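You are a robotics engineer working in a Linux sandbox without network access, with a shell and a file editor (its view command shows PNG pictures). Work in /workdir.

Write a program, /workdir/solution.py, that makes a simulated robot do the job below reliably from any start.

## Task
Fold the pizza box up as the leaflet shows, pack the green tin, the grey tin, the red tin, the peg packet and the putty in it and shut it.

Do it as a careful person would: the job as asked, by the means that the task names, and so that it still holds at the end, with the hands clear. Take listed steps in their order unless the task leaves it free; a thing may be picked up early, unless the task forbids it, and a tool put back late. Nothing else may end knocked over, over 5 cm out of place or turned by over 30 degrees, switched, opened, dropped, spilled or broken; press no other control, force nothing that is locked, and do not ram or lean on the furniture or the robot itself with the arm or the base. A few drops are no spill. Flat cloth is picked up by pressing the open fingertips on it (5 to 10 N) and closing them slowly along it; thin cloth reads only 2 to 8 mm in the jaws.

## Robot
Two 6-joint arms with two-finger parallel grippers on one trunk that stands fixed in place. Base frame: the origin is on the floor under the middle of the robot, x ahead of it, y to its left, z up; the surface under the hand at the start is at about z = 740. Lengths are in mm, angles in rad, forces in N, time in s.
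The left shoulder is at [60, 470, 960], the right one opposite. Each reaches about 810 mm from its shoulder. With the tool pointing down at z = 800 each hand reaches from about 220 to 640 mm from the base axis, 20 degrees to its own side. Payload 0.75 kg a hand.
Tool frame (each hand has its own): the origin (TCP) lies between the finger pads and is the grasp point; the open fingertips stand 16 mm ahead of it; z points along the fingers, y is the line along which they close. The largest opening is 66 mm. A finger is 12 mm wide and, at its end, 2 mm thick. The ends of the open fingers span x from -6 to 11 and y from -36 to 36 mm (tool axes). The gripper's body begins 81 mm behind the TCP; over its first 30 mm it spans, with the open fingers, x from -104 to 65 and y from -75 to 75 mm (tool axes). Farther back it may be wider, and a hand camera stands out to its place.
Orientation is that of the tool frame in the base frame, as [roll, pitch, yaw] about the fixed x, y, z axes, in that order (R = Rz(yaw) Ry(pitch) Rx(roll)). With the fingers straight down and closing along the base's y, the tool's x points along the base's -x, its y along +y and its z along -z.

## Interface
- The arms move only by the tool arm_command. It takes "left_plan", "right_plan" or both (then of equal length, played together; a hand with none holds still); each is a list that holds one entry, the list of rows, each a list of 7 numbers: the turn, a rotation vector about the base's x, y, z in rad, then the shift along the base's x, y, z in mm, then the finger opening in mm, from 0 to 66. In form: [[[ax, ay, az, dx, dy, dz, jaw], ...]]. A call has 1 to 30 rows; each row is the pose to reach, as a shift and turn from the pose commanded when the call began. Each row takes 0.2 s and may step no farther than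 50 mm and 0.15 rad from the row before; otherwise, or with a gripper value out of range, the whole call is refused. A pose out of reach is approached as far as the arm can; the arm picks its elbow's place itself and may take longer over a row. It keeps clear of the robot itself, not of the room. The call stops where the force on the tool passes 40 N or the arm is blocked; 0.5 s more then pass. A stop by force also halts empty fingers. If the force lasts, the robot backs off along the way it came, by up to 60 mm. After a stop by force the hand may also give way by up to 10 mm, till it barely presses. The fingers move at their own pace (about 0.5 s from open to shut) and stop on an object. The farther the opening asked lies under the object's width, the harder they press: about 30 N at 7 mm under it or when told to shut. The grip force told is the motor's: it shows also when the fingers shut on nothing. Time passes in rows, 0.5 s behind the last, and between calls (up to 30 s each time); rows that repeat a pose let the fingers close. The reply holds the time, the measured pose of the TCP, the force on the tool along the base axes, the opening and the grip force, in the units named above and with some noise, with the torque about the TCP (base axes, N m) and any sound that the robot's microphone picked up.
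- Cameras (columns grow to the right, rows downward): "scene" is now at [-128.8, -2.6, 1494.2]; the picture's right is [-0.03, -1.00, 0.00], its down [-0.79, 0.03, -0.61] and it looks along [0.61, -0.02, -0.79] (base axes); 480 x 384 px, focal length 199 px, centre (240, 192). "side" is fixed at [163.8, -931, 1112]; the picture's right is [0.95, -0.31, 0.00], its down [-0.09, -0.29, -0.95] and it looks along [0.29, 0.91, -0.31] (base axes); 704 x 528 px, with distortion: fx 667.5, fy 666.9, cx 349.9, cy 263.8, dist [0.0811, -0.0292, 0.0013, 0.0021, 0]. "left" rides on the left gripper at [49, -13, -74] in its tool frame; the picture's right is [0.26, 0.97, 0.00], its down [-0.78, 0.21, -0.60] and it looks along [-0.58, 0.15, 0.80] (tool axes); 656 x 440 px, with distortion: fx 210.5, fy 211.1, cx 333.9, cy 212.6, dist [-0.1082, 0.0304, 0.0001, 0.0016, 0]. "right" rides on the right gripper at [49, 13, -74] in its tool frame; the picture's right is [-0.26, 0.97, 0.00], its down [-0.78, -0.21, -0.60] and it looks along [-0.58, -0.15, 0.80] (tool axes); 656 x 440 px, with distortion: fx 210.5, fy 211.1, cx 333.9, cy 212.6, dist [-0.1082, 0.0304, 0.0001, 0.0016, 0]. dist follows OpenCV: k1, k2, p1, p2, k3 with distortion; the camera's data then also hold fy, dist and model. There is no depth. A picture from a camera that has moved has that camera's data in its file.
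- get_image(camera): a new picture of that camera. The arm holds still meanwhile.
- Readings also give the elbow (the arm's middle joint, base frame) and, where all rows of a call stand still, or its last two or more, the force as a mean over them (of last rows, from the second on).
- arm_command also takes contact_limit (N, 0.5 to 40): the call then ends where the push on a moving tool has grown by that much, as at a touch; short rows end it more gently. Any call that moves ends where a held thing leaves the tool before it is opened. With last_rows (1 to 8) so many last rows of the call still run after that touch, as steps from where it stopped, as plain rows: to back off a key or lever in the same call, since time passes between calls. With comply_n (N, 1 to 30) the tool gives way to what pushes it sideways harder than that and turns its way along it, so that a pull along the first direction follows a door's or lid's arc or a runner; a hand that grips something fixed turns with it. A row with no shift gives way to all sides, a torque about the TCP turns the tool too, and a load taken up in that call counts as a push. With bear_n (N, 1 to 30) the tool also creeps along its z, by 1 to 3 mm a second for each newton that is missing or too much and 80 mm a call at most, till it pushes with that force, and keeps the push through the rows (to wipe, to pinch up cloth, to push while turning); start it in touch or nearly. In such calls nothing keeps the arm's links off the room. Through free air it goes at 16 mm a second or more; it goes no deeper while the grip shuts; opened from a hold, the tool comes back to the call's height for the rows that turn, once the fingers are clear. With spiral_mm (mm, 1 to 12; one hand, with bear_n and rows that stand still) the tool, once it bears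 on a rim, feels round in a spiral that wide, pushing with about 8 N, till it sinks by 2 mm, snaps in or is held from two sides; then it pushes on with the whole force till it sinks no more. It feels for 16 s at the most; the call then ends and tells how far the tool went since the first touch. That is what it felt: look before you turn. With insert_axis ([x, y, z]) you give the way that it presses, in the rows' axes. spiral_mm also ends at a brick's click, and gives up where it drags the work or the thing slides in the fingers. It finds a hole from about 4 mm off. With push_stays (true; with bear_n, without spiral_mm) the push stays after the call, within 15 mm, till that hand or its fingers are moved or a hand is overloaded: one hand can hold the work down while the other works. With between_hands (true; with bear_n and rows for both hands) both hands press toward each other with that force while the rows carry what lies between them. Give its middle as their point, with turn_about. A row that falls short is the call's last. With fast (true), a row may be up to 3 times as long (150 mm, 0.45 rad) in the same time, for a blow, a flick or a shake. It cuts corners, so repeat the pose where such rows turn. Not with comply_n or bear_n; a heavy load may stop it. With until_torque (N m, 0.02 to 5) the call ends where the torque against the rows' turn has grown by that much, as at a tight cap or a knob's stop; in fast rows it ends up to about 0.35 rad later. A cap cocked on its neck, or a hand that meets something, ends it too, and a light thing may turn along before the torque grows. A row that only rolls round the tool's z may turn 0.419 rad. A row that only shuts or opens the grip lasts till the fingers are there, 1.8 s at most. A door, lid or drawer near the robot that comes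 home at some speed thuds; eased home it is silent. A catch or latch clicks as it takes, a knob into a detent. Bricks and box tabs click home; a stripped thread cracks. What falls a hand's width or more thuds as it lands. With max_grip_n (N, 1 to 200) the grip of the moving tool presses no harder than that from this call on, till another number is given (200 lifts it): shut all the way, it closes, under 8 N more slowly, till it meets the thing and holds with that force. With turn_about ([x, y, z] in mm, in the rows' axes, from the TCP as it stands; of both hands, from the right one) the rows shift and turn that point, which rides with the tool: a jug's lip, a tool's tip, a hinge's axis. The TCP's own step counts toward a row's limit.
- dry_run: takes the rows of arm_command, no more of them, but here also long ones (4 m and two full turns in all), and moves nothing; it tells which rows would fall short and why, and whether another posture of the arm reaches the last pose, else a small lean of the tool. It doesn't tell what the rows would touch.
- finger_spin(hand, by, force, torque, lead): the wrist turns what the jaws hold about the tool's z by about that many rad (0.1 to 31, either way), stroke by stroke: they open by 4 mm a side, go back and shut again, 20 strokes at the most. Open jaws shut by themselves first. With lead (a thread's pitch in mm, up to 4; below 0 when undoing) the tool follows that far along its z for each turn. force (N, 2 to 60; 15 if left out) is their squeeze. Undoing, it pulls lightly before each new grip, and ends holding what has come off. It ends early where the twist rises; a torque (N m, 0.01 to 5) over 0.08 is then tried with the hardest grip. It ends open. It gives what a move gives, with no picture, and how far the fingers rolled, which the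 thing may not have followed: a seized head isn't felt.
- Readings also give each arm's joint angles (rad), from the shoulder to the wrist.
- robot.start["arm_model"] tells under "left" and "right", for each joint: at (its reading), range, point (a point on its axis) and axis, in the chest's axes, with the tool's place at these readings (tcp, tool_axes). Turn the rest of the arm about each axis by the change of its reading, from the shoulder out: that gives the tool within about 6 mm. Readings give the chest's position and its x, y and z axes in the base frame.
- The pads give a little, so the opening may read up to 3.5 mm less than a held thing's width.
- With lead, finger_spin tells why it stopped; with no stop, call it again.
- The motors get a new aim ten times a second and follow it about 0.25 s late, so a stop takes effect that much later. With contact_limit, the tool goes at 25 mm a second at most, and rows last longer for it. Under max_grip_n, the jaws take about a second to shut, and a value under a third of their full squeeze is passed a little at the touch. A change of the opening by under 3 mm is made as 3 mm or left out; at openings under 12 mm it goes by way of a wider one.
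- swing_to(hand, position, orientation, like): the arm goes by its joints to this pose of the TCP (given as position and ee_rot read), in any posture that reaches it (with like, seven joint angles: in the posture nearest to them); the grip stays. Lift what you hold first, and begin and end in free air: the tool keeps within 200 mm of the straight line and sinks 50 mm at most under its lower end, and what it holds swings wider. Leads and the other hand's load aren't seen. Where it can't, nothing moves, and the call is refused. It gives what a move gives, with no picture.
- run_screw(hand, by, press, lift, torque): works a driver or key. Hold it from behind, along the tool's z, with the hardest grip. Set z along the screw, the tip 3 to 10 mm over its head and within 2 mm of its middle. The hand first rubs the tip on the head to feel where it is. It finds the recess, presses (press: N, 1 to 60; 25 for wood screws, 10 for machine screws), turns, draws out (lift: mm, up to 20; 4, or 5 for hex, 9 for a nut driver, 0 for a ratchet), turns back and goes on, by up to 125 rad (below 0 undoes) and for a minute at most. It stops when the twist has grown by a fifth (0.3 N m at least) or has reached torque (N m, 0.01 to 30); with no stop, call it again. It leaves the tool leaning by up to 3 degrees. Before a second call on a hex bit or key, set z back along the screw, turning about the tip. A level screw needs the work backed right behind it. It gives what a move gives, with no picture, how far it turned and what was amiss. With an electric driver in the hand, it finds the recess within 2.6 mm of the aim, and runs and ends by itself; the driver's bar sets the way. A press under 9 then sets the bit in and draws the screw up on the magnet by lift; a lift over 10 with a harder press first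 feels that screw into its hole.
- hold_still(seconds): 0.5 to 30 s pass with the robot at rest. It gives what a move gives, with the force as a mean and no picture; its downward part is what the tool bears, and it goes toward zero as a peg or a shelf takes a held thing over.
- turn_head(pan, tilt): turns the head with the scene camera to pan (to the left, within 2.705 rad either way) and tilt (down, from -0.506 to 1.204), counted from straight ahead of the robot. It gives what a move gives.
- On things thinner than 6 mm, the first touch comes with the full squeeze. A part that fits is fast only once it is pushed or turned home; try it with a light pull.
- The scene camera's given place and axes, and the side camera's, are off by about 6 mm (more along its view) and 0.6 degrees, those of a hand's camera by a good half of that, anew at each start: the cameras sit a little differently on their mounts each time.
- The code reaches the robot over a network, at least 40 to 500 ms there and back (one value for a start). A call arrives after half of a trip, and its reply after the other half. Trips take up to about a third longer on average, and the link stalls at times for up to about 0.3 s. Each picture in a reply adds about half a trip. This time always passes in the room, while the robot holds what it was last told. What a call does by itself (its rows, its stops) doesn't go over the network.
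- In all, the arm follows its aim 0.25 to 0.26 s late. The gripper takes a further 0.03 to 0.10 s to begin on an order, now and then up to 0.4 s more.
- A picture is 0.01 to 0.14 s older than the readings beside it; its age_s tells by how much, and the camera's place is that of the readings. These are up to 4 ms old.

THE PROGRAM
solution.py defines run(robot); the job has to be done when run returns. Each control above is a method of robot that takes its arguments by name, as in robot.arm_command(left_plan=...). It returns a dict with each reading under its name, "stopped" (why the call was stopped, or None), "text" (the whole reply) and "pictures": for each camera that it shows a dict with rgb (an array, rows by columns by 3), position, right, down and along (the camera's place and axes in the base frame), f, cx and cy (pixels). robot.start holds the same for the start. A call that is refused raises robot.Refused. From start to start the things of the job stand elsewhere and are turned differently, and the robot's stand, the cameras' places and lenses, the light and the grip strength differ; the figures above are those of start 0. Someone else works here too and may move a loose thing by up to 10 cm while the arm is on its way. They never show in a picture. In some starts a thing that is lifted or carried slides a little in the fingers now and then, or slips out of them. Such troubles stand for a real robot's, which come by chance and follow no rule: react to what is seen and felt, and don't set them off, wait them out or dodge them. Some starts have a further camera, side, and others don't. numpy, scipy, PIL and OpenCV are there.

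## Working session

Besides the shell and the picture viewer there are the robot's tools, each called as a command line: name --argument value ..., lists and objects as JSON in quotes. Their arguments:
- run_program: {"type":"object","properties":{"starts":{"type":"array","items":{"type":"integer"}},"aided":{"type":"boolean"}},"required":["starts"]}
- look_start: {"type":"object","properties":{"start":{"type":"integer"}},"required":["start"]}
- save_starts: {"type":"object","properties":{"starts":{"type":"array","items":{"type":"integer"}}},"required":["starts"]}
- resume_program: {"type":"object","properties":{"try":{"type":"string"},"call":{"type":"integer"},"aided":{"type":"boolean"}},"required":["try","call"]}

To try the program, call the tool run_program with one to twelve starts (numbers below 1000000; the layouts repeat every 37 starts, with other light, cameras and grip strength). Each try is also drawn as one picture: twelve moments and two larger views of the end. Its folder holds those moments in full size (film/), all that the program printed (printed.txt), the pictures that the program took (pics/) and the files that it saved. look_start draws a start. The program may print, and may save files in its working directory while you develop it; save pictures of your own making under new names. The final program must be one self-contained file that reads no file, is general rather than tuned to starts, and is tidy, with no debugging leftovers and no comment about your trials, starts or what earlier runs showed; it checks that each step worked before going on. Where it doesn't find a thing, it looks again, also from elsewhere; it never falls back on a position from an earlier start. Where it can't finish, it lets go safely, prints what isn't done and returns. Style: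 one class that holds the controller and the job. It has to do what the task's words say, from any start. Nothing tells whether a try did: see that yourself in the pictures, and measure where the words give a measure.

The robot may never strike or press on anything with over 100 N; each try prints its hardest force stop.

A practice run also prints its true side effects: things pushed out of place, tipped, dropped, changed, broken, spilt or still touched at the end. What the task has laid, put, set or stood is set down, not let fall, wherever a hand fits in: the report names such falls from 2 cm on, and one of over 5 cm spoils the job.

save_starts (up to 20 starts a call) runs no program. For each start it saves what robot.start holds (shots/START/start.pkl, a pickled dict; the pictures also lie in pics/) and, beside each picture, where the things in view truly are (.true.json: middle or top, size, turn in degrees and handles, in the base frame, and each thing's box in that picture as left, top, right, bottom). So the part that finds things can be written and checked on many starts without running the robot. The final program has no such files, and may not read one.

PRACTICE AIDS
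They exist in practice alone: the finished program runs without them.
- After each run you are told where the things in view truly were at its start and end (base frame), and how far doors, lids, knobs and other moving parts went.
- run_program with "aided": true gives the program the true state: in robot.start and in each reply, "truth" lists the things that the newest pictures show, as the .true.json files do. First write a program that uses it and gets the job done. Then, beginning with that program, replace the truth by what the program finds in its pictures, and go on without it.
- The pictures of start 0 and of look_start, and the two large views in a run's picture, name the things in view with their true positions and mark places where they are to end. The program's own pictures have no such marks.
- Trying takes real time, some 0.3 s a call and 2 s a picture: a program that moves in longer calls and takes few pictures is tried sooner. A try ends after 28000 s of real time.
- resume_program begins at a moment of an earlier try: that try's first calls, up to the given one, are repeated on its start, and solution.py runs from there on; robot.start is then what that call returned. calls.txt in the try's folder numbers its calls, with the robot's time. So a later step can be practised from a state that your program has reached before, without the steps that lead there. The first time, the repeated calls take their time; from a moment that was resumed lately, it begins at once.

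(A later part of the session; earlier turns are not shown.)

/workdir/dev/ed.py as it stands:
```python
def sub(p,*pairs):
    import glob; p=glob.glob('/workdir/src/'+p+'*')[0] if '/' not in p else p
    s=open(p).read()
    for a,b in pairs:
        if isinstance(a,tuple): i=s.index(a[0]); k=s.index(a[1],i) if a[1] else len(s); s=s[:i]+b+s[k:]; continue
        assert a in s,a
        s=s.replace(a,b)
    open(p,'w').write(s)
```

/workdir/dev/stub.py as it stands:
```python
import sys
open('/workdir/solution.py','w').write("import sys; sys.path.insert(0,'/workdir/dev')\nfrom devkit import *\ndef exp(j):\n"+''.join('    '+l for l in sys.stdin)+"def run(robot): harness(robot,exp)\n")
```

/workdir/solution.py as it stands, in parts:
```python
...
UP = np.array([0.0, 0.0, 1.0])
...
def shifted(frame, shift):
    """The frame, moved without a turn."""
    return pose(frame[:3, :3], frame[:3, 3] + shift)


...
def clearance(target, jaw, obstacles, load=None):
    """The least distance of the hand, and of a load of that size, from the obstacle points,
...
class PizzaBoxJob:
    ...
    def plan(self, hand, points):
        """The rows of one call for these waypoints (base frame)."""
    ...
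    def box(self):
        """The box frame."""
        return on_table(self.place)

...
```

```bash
        foot, rotation = (FRONT_U, WALL_V, 0), tool(0, 0, lean)
        return self.on_arc(foot, FRONT, radius, angle, rotation, 40, inward, onward, sink)

    @staticmethod
    def astride(v, w, lean, jaw=64):
        """The open hand astride the front wall, placed by the fingertip outside the box."""
        return stop((FRONT_U, v, w), tool(0, 0, lean), jaw, finger=FRONT)

    @staticmethod
    def pliers(v, w, jaw, lean=-6):
        """The open hand astride the front wall, with a fingertip pressing on the inner wall."""
        return stop((FRONT_U, v, w), tool(0, 0, lean), jaw, (0, -1.5 * (jaw > 50), -5), -FRONT)

    def lift_front(self):
        """Pry the front up by its edge, get a fingertip under it and crease its foot."""
        arc, steep = self.on_front, partial(self.on_front, lean=8)
        meet = [steep(119, 0, 0, -1), steep(110, 0, 3, -1.5), steep(110, 0, 6, -1.5)]
        self.move({"left": meet}, 20)
        self.move({"left": [steep(109, 7, 8, 1.2, 0), steep(108, 16, 8, 2, 0), steep(116, 15),
                            steep(122, 10), steep(119, 0, sink=-4)]}, 50)
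        self.move({"left": meet}, 20)
        self.dbg("under", "left")
        self.move({"left": [arc(*way) for way in (
            (109, 3, 5, 0.5, 0, 25), (108, 9, 5, 1, 0, 35), (107, 20, 5, 2.5, 1, 35),
            (106, 33, 4, 3.5, 1, 33), (106, 45, 3, 2.5, 1, 30), (106, 60, 2, 2, 1, 28),
            (104, 75, 1, 2, 1, 26), (103, 88, 0, 2, 1, 26))]}, 50)
        self.dbg("90", "left")
        self.move({"left": [arc(107, 70), arc(110, 50), arc(112, 32), arc(125, 28)]}, 70)
        self.dbg("rest", "left")

    def crease_front(self):
        """Pinch the inner wall and crease it, stand the front upright and bend it over the ears."""
        def held(wall, inner, jaw=0.0, reach=35):
            first, second = (cos(angle) * FRONT + sin(angle) * UP for angle in (wall, inner))
            position = (FRONT_U, WALL_V, CARD / 2) + WALL_H * first + reach * second
            return stop(position, tool(0, 0, 90 - inner), jaw)

        def over(angle, jaw, onward):
            return self.on_arc((FRONT_U, EAR_V, WALL_H + CARD / 2), FRONT, 33, 90 + angle,
                               tool(0, 0, angle / 5), jaw, 0, onward)

        self.move({"left": [held(35, 44, 50, 72), held(35, 44, 50)]}, 60)
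        if self.grip("left", 0) < 0.8:  # work farther from the table's edge, where a tip can catch
            self.goal = np.maximum(self.goal - (3, 12, 0), WORK_PLACE - (9, 36, 0))
        self.check_pinch("left", "inner wall")
        self.move({"left": [held(45, inner) for inner in (65, 85, 102)]}, 60)
        self.dbg("creased", "left")
        self.move({"left": [held(wall, 102) for wall in (60, 75, 89)]}, 50)
        self.dbg("up", "left")
        for angle, force in ((15, 1), (35, 3), (60, 5), (85, 5)):
            self.move({"left": [over(angle, 30, force)]}, 40)
            self.dbg("over %d" % angle, "left")
        self.move({"left": [over(85, 0, 5), self.pliers(58, 57, 0, -7),
                            self.pliers(58, 57, 64, -7)]}, 30)
        self.dbg("open", "left")
        self.move({"left": [self.pliers(59, 45, 60)]}, 30)

    def seat_tabs(self):
        """Squeeze the double wall, lifting it where the tabs jam on the floor. Then lean the
        hand, so that one finger draws the tabs down into their slots."""
        self.grip("left", 0)
        for height in (17, 20, 23):
            if self.gap("left") > 11:
                self.dbg("jammed", "left")
                self.move({"left": [stop((FRONT_U, 90, height), tool(0, 0, -4), 0, 2 * UP)]}, 30)
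        for lean in (-7, -12, -16):
            self.dbg("squeezed", "left")
            if self.sounds.count("click") < 2:
                self.move({"left": [stop((FRONT_U, 92, 14), tool(0, 0, lean), 0, -4 * UP)]}, 30)
        self.grip("left", 30)
        self.move({"left": [stop((FRONT_U, EAR_V, w), tool(), jaw)
                            for w, jaw in ((15, 34), (80, OPEN), (110, OPEN))]}, 60)

    def fold_front(self):
        """Raise the front wall and fold its inner wall over the ears, down into the box.
        A front that is already creased, but has sprung open, is gathered up from outside."""
        creased = self.angles["top"] > 30
        self.begin_fold("front")
        ready = self.astride(148, 28, 35) if creased else self.on_front(120, 0, sink=-9, lean=8)
        self.hold_down("right", (-25, -40), tool(0, -5, -38), 26, (0, 2), left=ready)
        if creased:
            for way in ((125, 30, 35), (112, 35, 33), (100, 40, 30), (101, 45, 0, 42)):
                self.move({"left": [self.astride(*way)]}, 40)
                self.dbg("astride", "left")
        else:
            self.lift_front()
            self.crease_front()
        self.move({"left": [self.pliers(64, 34, 52), self.pliers(68, 27, 42),
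                            stop((FRONT_U, 86, 16), tool(0, 0, -4), 39, -4 * UP)]}, 30)
        self.dbg("pliers", "left")
        self.sounds = []
        self.seat_tabs()
        self.let_up("right")
        self.angles.update(front=90, top=80, inner=100)
        self.check_fold("front", 80)

    def lock_front(self):
        """Press the front wall down from above, and make sure that its tabs have clicked home."""
        def press(height, force=0.0):
            return stop((0, EAR_V - 1, height), tool(-90), OPEN, -force * UP)

        if "click" not in self.sounds:
            self.travel({"left": stop((FRONT_U, 90, 18), tool(), 39)})
            self.seat_tabs()
        self.travel({"left": press(WALL_H + 10)})
        self.move({"left": [press(WALL_H + 2), press(WALL_H + 2, 27)]}, 30)
        self.set_crease(6)
        self.dbg("pressed", "left")
        self.let_up("left")
        self.angles.update(top=90, inner=90)
        if "click" not in self.sounds:
            raise RuntimeError("the tabs haven't clicked home")

    # ------------------------------------------------------------ the back wall and the lid
    def raise_back(self):
        """Tip the box toward its front, so that the right hand gets round the end of the lid.
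        Then lift the lid by that end until the back wall is creased."""
        def on_wall(tilt, jaw=0.0):
            tipped = about(turn_deg(-FAR, tilt), WALL_V * FRONT)
            return carried(tipped, stop((0, EAR_V, 14), tool(), jaw))

        def on_end(back, lean, jaw=0.0, depth=28):
            held = apply(panel_frames({"back": back})["flap"], (0, depth - FLAP_END_V, CARD / 2))
            return stop(held, tool(0, 0, -lean), jaw)

        self.begin_fold("back", "lid")
        self.travel({"left": on_wall(0, 36), "right": on_end(12, 60, OPEN, -45)})
        self.grip("left", 0)
        for tilt in (6, 10, 14):
            self.move({"left": [on_wall(tilt)]}, 30)
            self.dbg("tilted", "left")
        self.move({"right": [on_end(14, 60, OPEN)]}, 80)
        self.dbg("round", "right")
        self.grip("right", 14)
        self.move({"left": [on_wall(0)]}, 30)
        self.grip("left", 36)
        self.dbg("down", "left", "right")
        self.hold_floor()
        self.move({"right": [on_end(26, 62, 14)]}, 60)
        self.pinch("right", "flap")
        for back in (40, 55, 70, 88):
            self.move({"right": [on_end(back - 7, 97 - back), on_end(back, 90 - back)]}, 80)
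            self.dbg("up", "right")
        self.set_crease(8)
        self.move({"right": [on_end(back, 90 - back) for back in range(82, 51, -6)]}, 80)
        self.grip("right", 50)
        self.move({"right": [on_end(52, 38, 50, -20)]}, 80)
        self.angles.update(back=29, lid=-3, flap=-1)
        self.let_up("left")
        self.check_fold("back", 12)

    def fold_wing(self, s):
        """Pinch a wing of the lid and bend it so far over that it springs back to square."""
        name, rotation = f"{SIDES[s]} wing", turn_deg(UP, 4 + 18 * s) @ tool(90 + 90 * s, 0, -90)

        def at(angle, jaw=0.0, v=-297):
            return self.on_panel(name, (s * (WING_U + 37.5 - s / 2), v, CARD / 2), rotation, jaw,
                                 (0, -2 * (jaw == 0), 0), **{name: angle})

        self.begin_fold(name, "back", "flap")
        start = self.angles[name]
        end = 158 if start < 70 else np.clip(158 + (92 - start) / FOLD_KEPT, 158, 170)
        self.hold_floor(right=at(start, OPEN, -400))
        self.move({"right": [at(start, OPEN)]})
        self.pinch("right", name)
        self.move({"right": [at(angle) for angle in np.linspace(start, end, 14)]}, 70)
        self.dbg("turned", "right")
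        self.set_crease(10)
        self.move({"right": [at(angle) for angle in (135, 120, 105, 90)]}, 70)
        self.grip("right", 24)
        self.move({"right": [at(90, 24, -400)]})
        self.angles[name] = 89
        self.let_up("left")
        self.check_fold(name, 88.5 if start < 70 else 86)

    def fold_flap(self):
        """Pinch the flap at the end of the lid and crease it."""
        def at(angle, jaw=0.0, depth=27):
            point = (0, depth - FLAP_END_V, CARD / 2)
            return self.on_panel("flap", point, tool(0, 0, -90), jaw, flap=angle)

        self.begin_fold("flap", "back")
        self.hold_floor(right=at(0, OPEN, -30))
        self.move({"right": [at(0, OPEN)]})
        self.pinch("right", "flap")
        self.move({"right": [at(angle) for angle in range(0, 121, 12)]}, 70)
        self.dbg("turned", "right")
        self.set_crease(8)
        self.move({"right": [at(angle) for angle in (105, 90, 72)]}, 70)
        self.grip("right", 40)
        self.move({"right": [at(72, 40, -40)]})
        self.angles["flap"] = 70
        self.let_up("left")
        self.check_fold("flap", 45)

    def on_lid(self, back, lid, reach, lean, jaw=0.0, force=0.0, gap=0.0):
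        """A fingertip on the outside of the lid, this far from its hinge, with these two folds."""
        touch = self.on_panel("lid", (0, -TOP_V - reach, -gap), DOWN, 0, force * UP,
                              back=back, lid=lid)
        return stop(touch.pose[:3, 3], tool(0, 0, -lean), jaw, touch.push, FRONT)

    def swing_lid(self):
        """Push the lid over from behind until its wings are between the sides, while the left
        hand holds the box by its front wall."""
        def hook(v, w, jaw=20, force=0.0):
            return stop((0, v, w), tool(0, 0, 45), jaw, -force * UP, -FRONT)

        behind = partial(self.on_lid, self.angles["back"], self.angles["lid"], lean=60, gap=20)
        self.travel({"left": hook(81, 62, 36), "right": behind(215)})
        self.move({"left": [hook(82, 50, 36), hook(84.5, 49, 20, 2), hook(84.5, 49, 20, 7)]}, 30)
        self.move({"right": [behind(165)]}, 80)
        rise = [self.on_lid(max(back, self.angles["back"]), max(lid, self.angles["lid"]), *rest)
                for back, lid, *rest in (
                    (40, 0, 165, 62), (55, 0, 160, 62), (70, 0, 130, 58), (86, 0, 58, 50, OPEN, 1),
                    (90, 15, 58, 45, OPEN, 5), (90, 30, 58, 38, OPEN, 5),
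                    (90, 45, 58, 34, OPEN, 5), (90, 56, 58, 33, OPEN, 4))]
        self.move({"right": rise}, 50)
        self.dbg("up", "left", "right")
        if self.lag("right")[1] < -7:
            self.move({"right": rise[::-1]}, 50)
            self.angles.update(back=50, lid=20)
            raise RuntimeError("a wing catches on the side")
        self.move({"left": [hook(84.5, 50, 24), hook(90, 62, 24), hook(128, 70, 0),
                            hook(122, 135, 0)]}, 60)
        self.dbg("left away", "right")
        self.move({"right": [self.on_lid(90, 67, 58, 33, OPEN, 2)]}, 30)
        self.dbg("down", "right")

    def tuck_flap(self):
        """Bend the flap in with the left hand and guide it behind the front wall as the lid sinks."""
        def on_flap(lid, flap, force):
            touch = self.on_panel("flap", (0, -FLAP_V - 26, 0), DOWN, 0, force * UP,
                                  back=90, lid=lid, flap=flap)
            return stop(touch.pose[:3, 3], tool(0, 0, 50), 0, touch.push)

        for flap, force in ((60, 0), (75, 1), (95, 2), (118, 4)):
            self.move({"left": [on_flap(67, flap, force)]}, 40)
            self.dbg("tuck", "left", "right")
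        for lid, flap in ((74, 114), (81, 108)):
            self.move({"left": [on_flap(lid, flap, 4)],
                       "right": [self.on_lid(90, lid, 58, 31, OPEN, 8)]}, 30)
            self.dbg("in", "left", "right")
        self.move({"left": [stop((0, 130, 80), tool(0, 0, 50))]}, 40)
        self.dbg("left away", "right")

    def shut(self):
        """Swing the lid over, tuck its flap in, press it home and see that it stays shut."""
        self.locate()
        self.begin_fold("lid", "back")
        self.swing_lid()
        self.tuck_flap()
        self.move({"right": [self.on_lid(90, 91, 58, 30, OPEN, 12)]}, 30)
        self.dbg("home", "right")
        self.set_crease(10)
        self.dbg("home", "right")
        self.let_up("right")
        self.move({"right": [self.raised("right", 130)]})
        self.dbg("free", "right")
        self.angles.update(back=88, lid=93, flap=87)
        self.check_fold("lid", 85)

    # ------------------------------------------------------------ the job
    def steps(self):
        """The steps of the job in the leaflet's order, each with its title."""
        def both(title, fold, *arguments):
            return [(f"the {SIDES[s]} {title}", partial(fold, s, *arguments)) for s in SIDES]

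        return [("finding the blank", self.survey),
                ("laying the blank out", self.lay_out),
                *both("side", self.fold_side),
                *both("front ear", self.fold_ear, "front"),
                ("the front wall", self.fold_front),
                ("locking the front wall", self.lock_front),
                *both("back ear", self.fold_ear, "back"),
                ("the back wall", self.raise_back),
                *both("wing", self.fold_wing),
                ("the flap", self.fold_flap),
                *[(f"packing the {name}", partial(self.pack, name)) for name in THINGS],
                ("shutting the lid", self.shut)]

    def attempt(self, title, step, tries=6):
        """Do a step; after a setback let go, look and try again. Tell whether it got done."""
        setbacks = (RuntimeError, ValueError, self.robot.Refused)
        for arm in self.arms.values():
            arm.most_push = MOST_PUSH
        for retry in range(tries):
            try:
                if retry and step != self.survey:
                    self.locate(*self.loose)
                self.loose = ()
                step()
                return True
            except setbacks as trouble:
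                print(f"Trouble with {title}: {trouble}")
                with suppress(*setbacks):
                    self.let_go()
        return False

    def run(self):
        """Do the steps in their order as far as they work, and tell what is left."""
        steps = self.steps()
        while steps and self.attempt(*steps[0]):
            steps.pop(0)
        if steps:
            print("Not done: " + ", ".join(title for title, _ in steps))
        else:
            print("The box is folded, packed and shut.")


E
cat > src/90_main.py <<'E'
def run(robot):
    """Fold, pack and shut the pizza box."""
    PizzaBoxJob(robot).run()
E
cat > dev/build.py <<'E'
import glob,ast
src=''.join(open(f).read() for f in sorted(glob.glob('/workdir/src/*.py')))
out=''.join(l for l in src.splitlines(True) if not l.strip().startswith('self.dbg('))
ast.parse(out); assert 'dbg' not in out
open('/workdir/solution.py','w').write(out)
for i,l in enumerate(out.splitlines(),1):
    if len(l)>100 or l!=l.rstrip(): print('long',i,len(l),l.strip()[:70])
print(len(out.splitlines()),'lines')
E
sed -i "s#glob.glob('/workdir/src/\*.py')#glob.glob(os.environ.get('SRCDIR','/workdir/src')+'/*.py')#" dev/devkit.py
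sed -i "s#^exec(compile(SRC,_p,'exec'))#exec(compile(SRC,_p,'exec')); Setback=globals().get('Setback',RuntimeError)#" dev/devkit.py
python3 - <<'E'
p='/workdir/dev/dry2.py'; s=open(p).read()
s=s.replace("    def arm_command(s,**k):\n","    def arm_command(s,**k):\n        LOG.append((j.title,k))\n").replace("def hold_still(s,seconds): s.t+=seconds;","def hold_still(s,seconds): LOG.append((j.title,{'s':seconds})); s.t+=seconds;").replace("class Fake:","LOG=[]\nclass Fake:")
s+="if 'LOG' in os.environ: pickle.dump(LOG,open(os.environ['LOG'],'wb'))\n"
open(p,'w').write(s)
E
python3 dev/build.py
(SRCDIR=/workdir/tmp/src_ctx10_start LOG=tmp/old.pkl python3 dev/dry2.py "[0,3,7,11]" | grep -E "layout|SETB" &
LOG=tmp/new.pkl python3 dev/dry2.py "[0,3,7,11]" | grep -E "layout|SETB|Error"; wait)
python3 - <<'E'
import pickle,numpy as np
a,b=(pickle.load(open(f'/workdir/tmp/{n}.pkl','rb')) for n in('old','new'))
print(len(a),len(b)); n=0
for i,((t,x),(u,y)) in enumerate(zip(a,b)):
    if x.keys()!=y.keys() or any(np.shape(x[k])!=np.shape(y[k]) or np.abs(np.subtract(x[k],y[k])).max()>1e-4 for k in x):
        n+=1
        if n<12: print(i,t,u,[(k,np.shape(x[k]),np.shape(y.get(k)),np.abs(np.subtract(x[k],y[k])).max() if np.shape(x[k])==np.shape(y.get(k)) else None) for k in x])
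print('diffs',n)
E
```

```text
long 1154 102 if clearance(shifted(frame, lift * UP), plan.width, around, size) > 10
long 1382 101 """Pinch the front or back ear of a side and turn it inward; the other
long 1624 102 """Bend the flap in with the left hand and guide it behind the front w
1700 lines
layout 0 calls 268 time 771 pics 58 cpu 10
layout 3 calls 267 time 768 pics 58 cpu 9
layout 7 calls 276 time 780 pics 58 cpu 9
layout 11 calls 266 time 759 pics 58 cpu 9
layout 0 calls 268 time 771 pics 58 cpu 10
layout 3 calls 267 time 768 pics 58 cpu 9
layout 7 calls 276 time 780 pics 58 cpu 9
layout 11 calls 266 time 759 pics 58 cpu 9
1069 1069
diffs 0
```

```bash
cd /workdir && ./py - <<'E'
from ed import sub
sub('35',('''            return next((lift for lift in range(15, 160, 8)
                         if clearance(shifted(frame, lift * UP), plan.width, around, size) > 10), 160)
''','''            for lift in range(15, 160, 8):
                if clearance(shifted(frame, lift * UP), plan.width, around, size) > 10:
                    break
            return lift
'''))
sub('40',('Pinch the front or back ear of a side and turn it inward; the other hand holds the box.','Pinch a side\'s front or back ear and turn it inward; the other hand holds the box.'),
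('Bend the flap in with the left hand and guide it behind the front wall as the lid sinks.','Bend the flap inward and guide it behind the front wall as the lid sinks.'))
E
python3 dev/build.py; cp solution.py tmp/solution_v1.py; ls runs | grep -E "^06[0-4]" | tr '\n' ' '
python3 dev/stub.py <<'E'
job(j,0,99,6)
E
```

```text
1702 lines
060_start6 061_start6 062_start14 062_start15 062_start16 062_start17 062_start18 062_start19 062_start2 062_start37 062_start38 062_start40 062_start6 062_start8 063_start14 064_start14 064_start17 064_start18 064_start37 064_start41 064_start42 064_start44 064_start46 064_start48 064_start53 
```

run_program --starts '[75,76,77,80,82,84,85,86,87,89,93]' --aided true

```text
start 75: the program ran to its end; ended at 771 s after 331 calls; force stops 0; side effects: none; picture: runs/072_start75/film.png
truly, at the start (base frame, mm): pizza box middle [308.0, 9.0, 741.0], turned 180.0 degrees; green tin middle [674.0, 145.0, 752.0], turned -70.0 degrees; pizza box inside top [308.0, 7.0, 743.0], turned 180.0 degrees; grey tin middle [573.0, 90.0, 752.0], turned 92.0 degrees; red tin middle [562.0, -20.0, 752.0], turned -136.0 degrees; peg packet middle [550.0, -162.0, 749.0], turned 4.0 degrees; putty middle [532.0, -234.0, 750.0], turned -14.0 degrees; pizza box front wall middle [308.0, 132.0, 741.0], turned to -0.0 degrees (shut 90.0, open 0.0); pizza box back wall middle [308.0, -114.0, 741.0], turned to -0.0 degrees (shut 90.0, open 0.0); pizza box wall top middle [308.0, 162.0, 741.0], turned to -0.0 degrees (shut 90.0, open 0.0); pizza box right front ear middle [190.0, 132.0, 741.0], turned to -0.0 degrees (shut 90.0, open 0.0); pizza box lid middle [308.0, -232.0, 741.0], turned to 0.0 degrees (shut 90.0, open 0.0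); pizza box inner wall middle [308.0, 192.0, 741.0], turned to -0.0 degrees (shut 90.0, open 0.0); pizza box right side middle [190.0, 9.0, 741.0], turned to 0.0 degrees (shut 90.0, open 0.0); pizza box left back ear middle [426.0, -113.0, 741.0], turned to 0.0 degrees (shut 90.0, open 0.0); pizza box right back ear middle [190.0, -113.0, 741.0], turned to 0.0 degrees (shut 90.0, open 0.0)
truly, at the end (base frame, mm): pizza box middle [346.0, -16.0, 741.0], turned -180.0 degrees; green tin middle [734.0, 115.0, 752.0], turned -72.0 degrees; pizza box inside top [346.0, -18.0, 743.0], turned -180.0 degrees; grey tin middle [573.0, 90.0, 752.0], turned 92.0 degrees; red tin middle [522.0, 186.0, 752.0], turned -76.0 degrees; peg packet middle [571.0, -194.0, 749.0], turned -90.0 degrees; putty middle [571.0, -285.0, 750.0], turned -59.0 degrees; pizza box lid flap middle [347.0, -317.0, 876.0], turned to 69.5 degrees (shut 90.0, open 0.0); pizza box left lid wing middle [434.0, -233.0, 830.0], turned to 89.2 degrees (shut 90.0, open 0.0); pizza box lid middle [347.0, -240.0, 810.0], turned to 0.8 degrees (shut 90.0, open 0.0); pizza box wall top middle [345.0, 77.0, 795.0], turned to 88.0 degrees (shut 90.0, open 0.0); pizza box right lid wing middle [260.0, -234.0, 830.0], turned to 89.9 degrees (shut 90.0, open 0.0); pizza box left front ear middle [407.0, 78.0, 768.0], turned to 89.6 degrees (shut 90.0, open 0.0); pizza box front wall middle [345.0, 81.0, 768.0], turned to 89.5 degrees (shut 90.0, open 0.0); pizza box inner wall middle [345.0, 74.0, 769.0], turned to 91.2 degrees (shut 90.0, open 0.0); pizza box right front ear middle [283.0, 77.0, 768.0], turned to 89.6 degrees (shut 90.0, open 0.0)
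truly, parts that move: pizza box front wall turns from 90 (shut) to 0 (open) degrees: -0 at the start, -0 to 90.5 on the way, 89.5 at the end; pizza box back wall turns from 90 (shut) to 0 (open) degrees: -0 at the start, -0.8 to 74.7 on the way, 27.8 at the end; pizza box wall top turns from 90 (shut) to 0 (open) degrees: -0 at the start, -0 to 97.1 on the way, 88 at the end; pizza box right front ear turns from 90 (shut) to 0 (open) degrees: -0 at the start, -23.2 to 149.7 on the way, 89.6 at the end; pizza box lid turns from 90 (shut) to 0 (open) degrees: 0 at the start, -3.6 to 16.9 on the way, 0.8 at the end; pizza box inner wall turns from 90 (shut) to 0 (open) degrees: -0 at the start, -0 to 111.1 on the way, 91.2 at the end; pizza box right side turns from 90 (shut) to 0 (open) degrees: 0 at the start, 0 to 144.6 on the way, 89.5 at the end; pizza box left back ear turns from 90 (shut) to 0 (open) degrees: 0 at the start, -27.9 to 149.6 on the way, 88.4 at the end

start 76: the program ran to its end; ended at 978 s after 358 calls; force stops 0; side effects: none; picture: runs/072_start76/film.png
truly, at the start (base frame, mm): pizza box middle [361.0, -26.0, 741.0], turned -178.0 degrees; green tin middle [562.0, 15.0, 752.0], turned 104.0 degrees; pizza box inside top [361.0, -28.0, 743.0], turned -178.0 degrees; grey tin middle [579.0, 99.0, 752.0], turned 154.0 degrees; red tin middle [635.0, 72.0, 752.0], turned 96.0 degrees; peg packet middle [601.0, -87.0, 749.0], turned 168.0 degrees; putty middle [592.0, -184.0, 750.0], turned 64.0 degrees; pizza box back wall middle [366.0, -149.0, 741.0], turned to -0.0 degrees (shut 90.0, open 0.0); pizza box lid middle [371.0, -267.0, 741.0], turned to 0.0 degrees (shut 90.0, open 0.0); pizza box left back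 ear middle [484.0, -144.0, 741.0], turned to 0.0 degrees (shut 90.0, open 0.0); pizza box wall top middle [355.0, 127.0, 741.0], turned to -0.0 degrees (shut 90.0, open 0.0); pizza box front wall middle [356.0, 97.0, 741.0], turned to -0.0 degrees (shut 90.0, open 0.0); pizza box inner wall middle [354.0, 156.0, 741.0], turned to -0.0 degrees (shut 90.0, open 0.0); pizza box right back ear middle [248.0, -153.0, 741.0], turned to 0.0 degrees (shut 90.0, open 0.0); pizza box left lid wing middle [479.0, -266.0, 741.0], turned to 0.0 degrees (shut 90.0, open 0.0); pizza box right front ear middle [238.0, 92.0, 741.0], turned to -0.0 degrees (shut 90.0, open 0.0)
truly, at the end (base frame, mm): pizza box middle [341.0, -7.0, 741.0], turned -179.0 degrees; green tin middle [341.0, 36.0, 755.0], turned 165.0 degrees; pizza box inside top [341.0, -9.0, 743.0], turned -179.0 degrees; grey tin middle [394.0, 22.0, 755.0], turned -175.0 degrees; red tin middle [286.0, 10.0, 755.0], turned -53.0 degrees; peg packet middle [374.0, -42.0, 752.0], turned 122.0 degrees; putty middle [305.0, -48.0, 753.0], turned -148.0 degrees; pizza box wall top middle [339.0, 86.0, 795.0], turned to 87.1 degrees (shut 90.0, open 0.0); pizza box left front ear middle [401.0, 87.0, 768.0], turned to 89.6 degrees (shut 90.0, open 0.0); pizza box front wall middle [339.0, 90.0, 768.0], turned to 89.5 degrees (shut 90.0, open 0.0); pizza box inner wall middle [339.0, 82.0, 769.0], turned to 92.1 degrees (shut 90.0, open 0.0); pizza box lid flap middle [339.0, 78.0, 769.0], turned to 86.4 degrees (shut 90.0, open 0.0); pizza box right front ear middle [277.0, 85.0, 768.0], turned to 89.6 degrees (shut 90.0, open 0.0); pizza box lid middle [341.0, -14.0, 793.0], turned to 93.4 degrees (shut 90.0, open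 0.0); pizza box left lid wing middle [428.0, -10.0, 772.0], turned to 89.0 degrees (shut 90.0, open 0.0); pizza box left side middle [432.0, -6.0, 768.0], turned to 89.8 degrees (shut 90.0, open 0.0)
truly, parts that move: pizza box back wall turns from 90 (shut) to 0 (open) degrees: -0 at the start, -0.6 to 90.5 on the way, 87.7 at the end; pizza box lid turns from 90 (shut) to 0 (open) degrees: 0 at the start, -7.8 to 93.4 on the way, 93.4 at the end; pizza box left back ear turns from 90 (shut) to 0 (open) degrees: 0 at the start, -25.3 to 149.6 on the way, 89.5 at the end; pizza box wall top turns from 90 (shut) to 0 (open) degrees: -0 at the start, -0.1 to 97.2 on the way, 87.1 at the end; pizza box front wall turns from 90 (shut) to 0 (open) degrees: -0 at the start, -0 to 90.5 on the way, 89.5 at the end; pizza box inner wall turns from 90 (shut) to 0 (open) degrees: -0 at the start, -1.6 to 111 on the way, 92.1 at the end; pizza box right back ear turns from 90 (shut) to 0 (open) degrees: 0 at the start, -25.1 to 149.3 on the way, 89.5 at the end; pizza box left lid wing turns from 90 (shut) to 0 (open) degrees: 0 at the start, -0.1 to 151.1 on the way, 89 at the end

start 77: the program ran to its end; ended at 916 s after 382 calls; force stops 0; side effects: none; picture: runs/072_start77/film.png
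truly, at the start (base frame, mm): pizza box middle [341.0, 61.0, 741.0], turned 157.0 degrees; green tin middle [546.0, 63.0, 752.0], turned 76.0 degrees; pizza box inside top [340.0, 59.0, 743.0], turned 157.0 degrees; grey tin middle [630.0, 233.0, 752.0], turned -35.0 degrees; red tin middle [460.0, 296.0, 752.0], turned 56.0 degrees; peg packet middle [526.0, -8.0, 749.0], turned -145.0 degrees; putty middle [527.0, -203.0, 750.0], turned 128.0 degrees; pizza box back wall middle [293.0, -53.0, 741.0], turned to -0.0 degrees (shut 90.0, open 0.0); pizza box left back ear middle [402.0, -98.0, 741.0], turned to 0.0 degrees (shut 90.0, open 0.0); pizza box wall top middle [400.0, 202.0, 741.0], turned to -0.0 degrees (shut 90.0, open 0.0); pizza box inner wall middle [411.0, 229.0, 741.0], turned to -0.0 degrees (shut 90.0, open 0.0); pizza box front wall middle [389.0, 174.0, 741.0], turned to -0.0 degrees (shut 90.0, open 0.0); pizza box right front ear middle [279.0, 219.0, 741.0], turned to -0.0 degrees (shut 90.0, open 0.0); pizza box left side middle [450.0, 15.0, 741.0], turned to 0.0 degrees (shut 90.0, open 0.0); pizza box lid middle [247.0, -162.0, 741.0], turned to 0.0 degrees (shut 90.0, open 0.0); pizza box left lid wing middle [346.0, -207.0, 741.0], turned to 0.0 degrees (shut 90.0, open 0.0)
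truly, at the end (base frame, mm): pizza box middle [338.0, -10.0, 741.0], turned -180.0 degrees; green tin middle [336.0, 31.0, 755.0], turned -134.0 degrees; pizza box inside top [338.0, -12.0, 743.0], turned -180.0 degrees; grey tin middle [390.0, 7.0, 755.0], turned -36.0 degrees; red tin middle [282.0, 8.0, 755.0], turned 57.0 degrees; peg packet middle [375.0, -50.0, 752.0], turned -89.0 degrees; putty middle [304.0, -54.0, 753.0], turned -90.0 degrees; pizza box wall top middle [338.0, 84.0, 795.0], turned to 88.3 degrees (shut 90.0, open 0.0); pizza box left front ear middle [400.0, 84.0, 768.0], turned to 89.6 degrees (shut 90.0, open 0.0); pizza box front wall middle [338.0, 87.0, 768.0], turned to 89.5 degrees (shut 90.0, open 0.0); pizza box inner wall middle [338.0, 80.0, 769.0], turned to 90.9 degrees (shut 90.0, open 0.0); pizza box lid flap middle [338.0, 76.0, 766.0], turned to 87.4 degrees (shut 90.0, open 0.0); pizza box right front ear middle [275.0, 83.0, 768.0], turned to 89.6 degrees (shut 90.0, open 0.0); pizza box lid middle [338.0, -16.0, 791.0], turned to 92.7 degrees (shut 90.0, open 0.0); pizza box left lid wing middle [426.0, -12.0, 770.0], turned to 88.1 degrees (shut 90.0, open 0.0); pizza box left side middle [430.0, -9.0, 768.0], turned to 89.6 degrees (shut 90.0, open 0.0)
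truly, parts that move: pizza box back wall turns from 90 (shut) to 0 (open) degrees: -0 at the start, -0.3 to 90.5 on the way, 89.3 at the end; pizza box left back ear turns from 90 (shut) to 0 (open) degrees: 0 at the start, -24.6 to 149.9 on the way, 89.6 at the end; pizza box wall top turns from 90 (shut) to 0 (open) degrees: -0 at the start, -0.1 to 97.2 on the way, 88.3 at the end; pizza box inner wall turns from 90 (shut) to 0 (open) degrees: -0 at the start, -0.8 to 110.3 on the way, 90.9 at the end; pizza box front wall turns from 90 (shut) to 0 (open) degrees: -0 at the start, -0 to 90.6 on the way, 89.5 at the end; pizza box right front ear turns from 90 (shut) to 0 (open) degrees: -0 at the start, -25.3 to 149.9 on the way, 89.6 at the end; pizza box left side turns from 90 (shut) to 0 (open) degrees: 0 at the start, 0 to 145.1 on the way, 89.6 at the end; pizza box lid turns from 90 (shut) to 0 (open) degrees: 0 at the start, -6.6 to 92.7 on the way, 92.7 at the end

start 80: the program ran to its end; ended at 1049 s after 434 calls; force stops 0; side effects: none; picture: runs/072_start80/film.png
truly, at the start (base frame, mm): pizza box middle [298.0, -21.0, 741.0], turned 171.0 degrees; green tin middle [472.0, -10.0, 752.0], turned -117.0 degrees; pizza box inside top [298.0, -23.0, 743.0], turned 171.0 degrees; grey tin middle [556.0, 36.0, 752.0], turned -68.0 degrees; red tin middle [474.0, 190.0, 752.0], turned 87.0 degrees; peg packet middle [482.0, -193.0, 749.0], turned 100.0 degrees; putty middle [564.0, -38.0, 750.0], turned 95.0 degrees; pizza box back wall middle [278.0, -143.0, 741.0], turned to -0.0 degrees (shut 90.0, open 0.0); pizza box front wall middle [318.0, 101.0, 741.0], turned to -0.0 degrees (shut 90.0, open 0.0); pizza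 box wall top middle [323.0, 130.0, 741.0], turned to -0.0 degrees (shut 90.0, open 0.0); pizza box right front ear middle [201.0, 119.0, 741.0], turned to -0.0 degrees (shut 90.0, open 0.0); pizza box inner wall middle [327.0, 159.0, 741.0], turned to -0.0 degrees (shut 90.0, open 0.0); pizza box right back ear middle [162.0, -123.0, 741.0], turned to 0.0 degrees (shut 90.0, open 0.0); pizza box left back ear middle [395.0, -161.0, 741.0], turned to 0.0 degrees (shut 90.0, open 0.0); pizza box right side middle [181.0, -2.0, 741.0], turned to 0.0 degrees (shut 90.0, open 0.0); pizza box lid middle [259.0, -259.0, 741.0], turned to 0.0 degrees (shut 90.0, open 0.0)
truly, at the end (base frame, mm): pizza box middle [346.0, -9.0, 741.0], turned 180.0 degrees; green tin middle [343.0, 36.0, 755.0], turned -57.0 degrees; pizza box inside top [346.0, -10.0, 743.0], turned 180.0 degrees; grey tin middle [398.0, 11.0, 755.0], turned -9.0 degrees; red tin middle [289.0, 12.0, 755.0], turned 27.0 degrees; peg packet middle [380.0, -49.0, 752.0], turned 89.0 degrees; putty middle [308.0, -51.0, 753.0], turned -89.0 degrees; pizza box wall top middle [346.0, 85.0, 795.0], turned to 88.2 degrees (shut 90.0, open 0.0); pizza box left front ear middle [408.0, 85.0, 768.0], turned to 89.6 degrees (shut 90.0, open 0.0); pizza box front wall middle [346.0, 88.0, 768.0], turned to 89.5 degrees (shut 90.0, open 0.0); pizza box inner wall middle [346.0, 81.0, 769.0], turned to 91.0 degrees (shut 90.0, open 0.0); pizza box lid flap middle [346.0, 77.0, 770.0], turned to 86.6 degrees (shut 90.0, open 0.0); pizza box lid middle [346.0, -16.0, 793.0], turned to 93.2 degrees (shut 90.0, open 0.0); pizza box left lid wing middle [433.0, -13.0, 772.0], turned to 88.9 degrees (shut 90.0, open 0.0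); pizza box left side middle [437.0, -9.0, 768.0], turned to 89.6 degrees (shut 90.0, open 0.0); pizza box right lid wing middle [258.0, -12.0, 772.0], turned to 88.9 degrees (shut 90.0, open 0.0)
truly, parts that move: pizza box back wall turns from 90 (shut) to 0 (open) degrees: -0 at the start, -0.8 to 90.5 on the way, 87.7 at the end; pizza box front wall turns from 90 (shut) to 0 (open) degrees: -0 at the start, -0 to 90.6 on the way, 89.5 at the end; pizza box wall top turns from 90 (shut) to 0 (open) degrees: -0 at the start, -0.1 to 97 on the way, 88.2 at the end; pizza box right front ear turns from 90 (shut) to 0 (open) degrees: -0 at the start, -25 to 149.7 on the way, 89.6 at the end; pizza box inner wall turns from 90 (shut) to 0 (open) degrees: -0 at the start, -1.4 to 109.6 on the way, 91 at the end; pizza box right back ear turns from 90 (shut) to 0 (open) degrees: 0 at the start, -25 to 149.4 on the way, 89.5 at the end; pizza box left back ear turns from 90 (shut) to 0 (open) degrees: 0 at the start, -25 to 149.9 on the way, 89.5 at the end; pizza box right side turns from 90 (shut) to 0 (open) degrees: 0 at the start, 0 to 145.2 on the way, 89.6 at the end

start 82: the program ran to its end; ended at 996 s after 398 calls; force stops 0; side effects: none; picture: runs/072_start82/film.png
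truly, at the start (base frame, mm): pizza box middle [307.0, -32.0, 741.0], turned -174.0 degrees; green tin middle [512.0, 142.0, 752.0], turned 95.0 degrees; pizza box inside top [307.0, -34.0, 743.0], turned -174.0 degrees; grey tin middle [590.0, 99.0, 752.0], turned 70.0 degrees; red tin middle [550.0, 37.0, 752.0], turned -116.0 degrees; peg packet middle [569.0, -86.0, 749.0], turned 172.0 degrees; putty middle [561.0, -206.0, 750.0], turned -53.0 degrees; pizza box back wall middle [319.0, -155.0, 741.0], turned to -0.0 degrees (shut 90.0, open 0.0); pizza box lid middle [330.0, -273.0, 741.0], turned to 0.0 degrees (shut 90.0, open 0.0); pizza box left back ear middle [436.0, -143.0, 741.0], turned to 0.0 degrees (shut 90.0, open 0.0); pizza box left lid wing middle [438.0, -266.0, 741.0], turned to 0.0 degrees (shut 90.0, open 0.0); pizza box right lid wing middle [223.0, -286.0, 741.0], turned to 0.0 degrees (shut 90.0, open 0.0); pizza box front wall middle [295.0, 90.0, 741.0], turned to -0.0 degrees (shut 90.0, open 0.0); pizza box right back ear middle [201.0, -166.0, 741.0], turned to 0.0 degrees (shut 90.0, open 0.0); pizza box wall top middle [292.0, 120.0, 741.0], turned to -0.0 degrees (shut 90.0, open 0.0); pizza box inner wall middle [289.0, 149.0, 741.0], turned to -0.0 degrees (shut 90.0, open 0.0)
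truly, at the end (base frame, mm): pizza box middle [342.0, -9.0, 741.0], turned -179.0 degrees; green tin middle [342.0, 21.0, 755.0], turned -174.0 degrees; pizza box inside top [342.0, -11.0, 743.0], turned -179.0 degrees; grey tin middle [395.0, 7.0, 755.0], turned 100.0 degrees; red tin middle [291.0, 11.0, 755.0], turned 96.0 degrees; peg packet middle [378.0, -46.0, 752.0], turned 90.0 degrees; putty middle [304.0, -46.0, 753.0], turned 90.0 degrees; pizza box wall top middle [340.0, 85.0, 795.0], turned to 87.5 degrees (shut 90.0, open 0.0); pizza box left front ear middle [403.0, 85.0, 768.0], turned to 89.6 degrees (shut 90.0, open 0.0); pizza box front wall middle [340.0, 88.0, 768.0], turned to 89.5 degrees (shut 90.0, open 0.0); pizza box inner wall middle [341.0, 81.0, 769.0], turned to 91.7 degrees (shut 90.0, open 0.0); pizza box lid flap middle [341.0, 76.0, 770.0], turned to 86.6 degrees (shut 90.0, open 0.0); pizza box right front ear middle [278.0, 84.0, 768.0], turned to 89.6 degrees (shut 90.0, open 0.0); pizza box lid middle [342.0, -16.0, 793.0], turned to 93.2 degrees (shut 90.0, open 0.0); pizza box left lid wing middle [429.0, -11.0, 772.0], turned to 88.7 degrees (shut 90.0, open 0.0); pizza box left side middle [434.0, -8.0, 768.0], turned to 89.7 degrees (shut 90.0, open 0.0)
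truly, parts that move: pizza box back wall turns from 90 (shut) to 0 (open) degrees: -0 at the start, -0.4 to 90.5 on the way, 87.7 at the end; pizza box lid turns from 90 (shut) to 0 (open) degrees: 0 at the start, -8.5 to 93.3 on the way, 93.2 at the end; pizza box left back ear turns from 90 (shut) to 0 (open) degrees: 0 at the start, -27.8 to 150.1 on the way, 89.5 at the end; pizza box left lid wing turns from 90 (shut) to 0 (open) degrees: 0 at the start, -0.2 to 149 on the way, 88.7 at the end; pizza box right lid wing turns from 90 (shut) to 0 (open) degrees: 0 at the start, 0 to 150.2 on the way, 89.5 at the end; pizza box front wall turns from 90 (shut) to 0 (open) degrees: -0 at the start, -0 to 90.5 on the way, 89.5 at the end; pizza box right back ear turns from 90 (shut) to 0 (open) degrees: 0 at the start, -25.8 to 149.3 on the way, 89.5 at the end; pizza box wall top turns from 90 (shut) to 0 (open) degrees: -0 at the start, -0.1 to 97 on the way, 87.5 at the end

start 84: the program ran to its end; ended at 948 s after 376 calls; force stops 0; side effects: none; picture: runs/072_start84/film.png
truly, at the start (base frame, mm): pizza box middle [341.0, -75.0, 741.0], turned 166.0 degrees; green tin middle [652.0, 214.0, 752.0], turned -155.0 degrees; pizza box inside top [341.0, -77.0, 743.0], turned 166.0 degrees; grey tin middle [592.0, 51.0, 752.0], turned -16.0 degrees; red tin middle [582.0, -50.0, 752.0], turned -49.0 degrees; peg packet middle [588.0, -257.0, 749.0], turned 175.0 degrees; putty middle [493.0, -308.0, 750.0], turned -91.0 degrees; model hull middle [435.0, 630.0, 776.0], turned -90.0 degrees; pizza box left back ear middle [425.0, -223.0, 741.0], turned to 0.0 degrees (shut 90.0, open 0.0); pizza box left lid wing middle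 [385.0, -339.0, 741.0], turned to 0.0 degrees (shut 90.0, open 0.0); pizza box back wall middle [311.0, -195.0, 741.0], turned to -0.0 degrees (shut 90.0, open 0.0); pizza box lid middle [282.0, -309.0, 741.0], turned to 0.0 degrees (shut 90.0, open 0.0); mast tower middle [557.0, 680.0, 771.0], turned -90.0 degrees; pizza box left side middle [456.0, -105.0, 741.0], turned to 0.0 degrees (shut 90.0, open 0.0); bridge middle [557.0, 760.0, 759.0], turned -90.0 degrees; mast platform middle [557.0, 605.0, 750.0], turned -90.0 degrees
truly, at the end (base frame, mm): pizza box middle [350.0, -8.0, 741.0], turned -179.0 degrees; green tin middle [347.0, 33.0, 755.0], turned -65.0 degrees; pizza box inside top [350.0, -9.0, 743.0], turned -179.0 degrees; grey tin middle [401.0, 13.0, 755.0], turned 15.0 degrees; red tin middle [295.0, 13.0, 755.0], turned -79.0 degrees; peg packet middle [314.0, -49.0, 752.0], turned 91.0 degrees; putty middle [383.0, -46.0, 753.0], turned -90.0 degrees; pizza box wall top middle [349.0, 86.0, 795.0], turned to 87.8 degrees (shut 90.0, open 0.0); pizza box left front ear middle [411.0, 86.0, 768.0], turned to 89.6 degrees (shut 90.0, open 0.0); pizza box front wall middle [349.0, 89.0, 768.0], turned to 89.5 degrees (shut 90.0, open 0.0); pizza box lid flap middle [349.0, 78.0, 770.0], turned to 86.8 degrees (shut 90.0, open 0.0); pizza box inner wall middle [349.0, 82.0, 769.0], turned to 91.4 degrees (shut 90.0, open 0.0); pizza box right front ear middle [287.0, 85.0, 768.0], turned to 89.6 degrees (shut 90.0, open 0.0); pizza box lid middle [350.0, -15.0, 793.0], turned to 93.0 degrees (shut 90.0, open 0.0); pizza box left lid wing middle [437.0, -11.0, 772.0], turned to 89.1 degrees (shut 90.0, open 0.0); pizza box left side middle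 [441.0, -7.0, 768.0], turned to 89.6 degrees (shut 90.0, open 0.0)
truly, parts that move: pizza box left back ear turns from 90 (shut) to 0 (open) degrees: 0 at the start, -24.6 to 149.9 on the way, 89.5 at the end; pizza box left lid wing turns from 90 (shut) to 0 (open) degrees: 0 at the start, 0 to 152.2 on the way, 89.1 at the end; pizza box back wall turns from 90 (shut) to 0 (open) degrees: -0 at the start, -1.3 to 90.5 on the way, 87.6 at the end; pizza box lid turns from 90 (shut) to 0 (open) degrees: 0 at the start, -5.4 to 93 on the way, 93 at the end; pizza box left side turns from 90 (shut) to 0 (open) degrees: 0 at the start, 0 to 145.1 on the way, 89.6 at the end; pizza box front wall turns from 90 (shut) to 0 (open) degrees: -0 at the start, -0 to 90.6 on the way, 89.5 at the end; pizza box wall top turns from 90 (shut) to 0 (open) degrees: -0 at the start, -0 to 97 on the way, 87.8 at the end; pizza box inner wall turns from 90 (shut) to 0 (open) degrees: -0 at the start, -0 to 110.8 on the way, 91.4 at the end

start 85: the program ran to its end; ended at 904 s after 354 calls; force stops 0; side effects: none; picture: runs/072_start85/film.png
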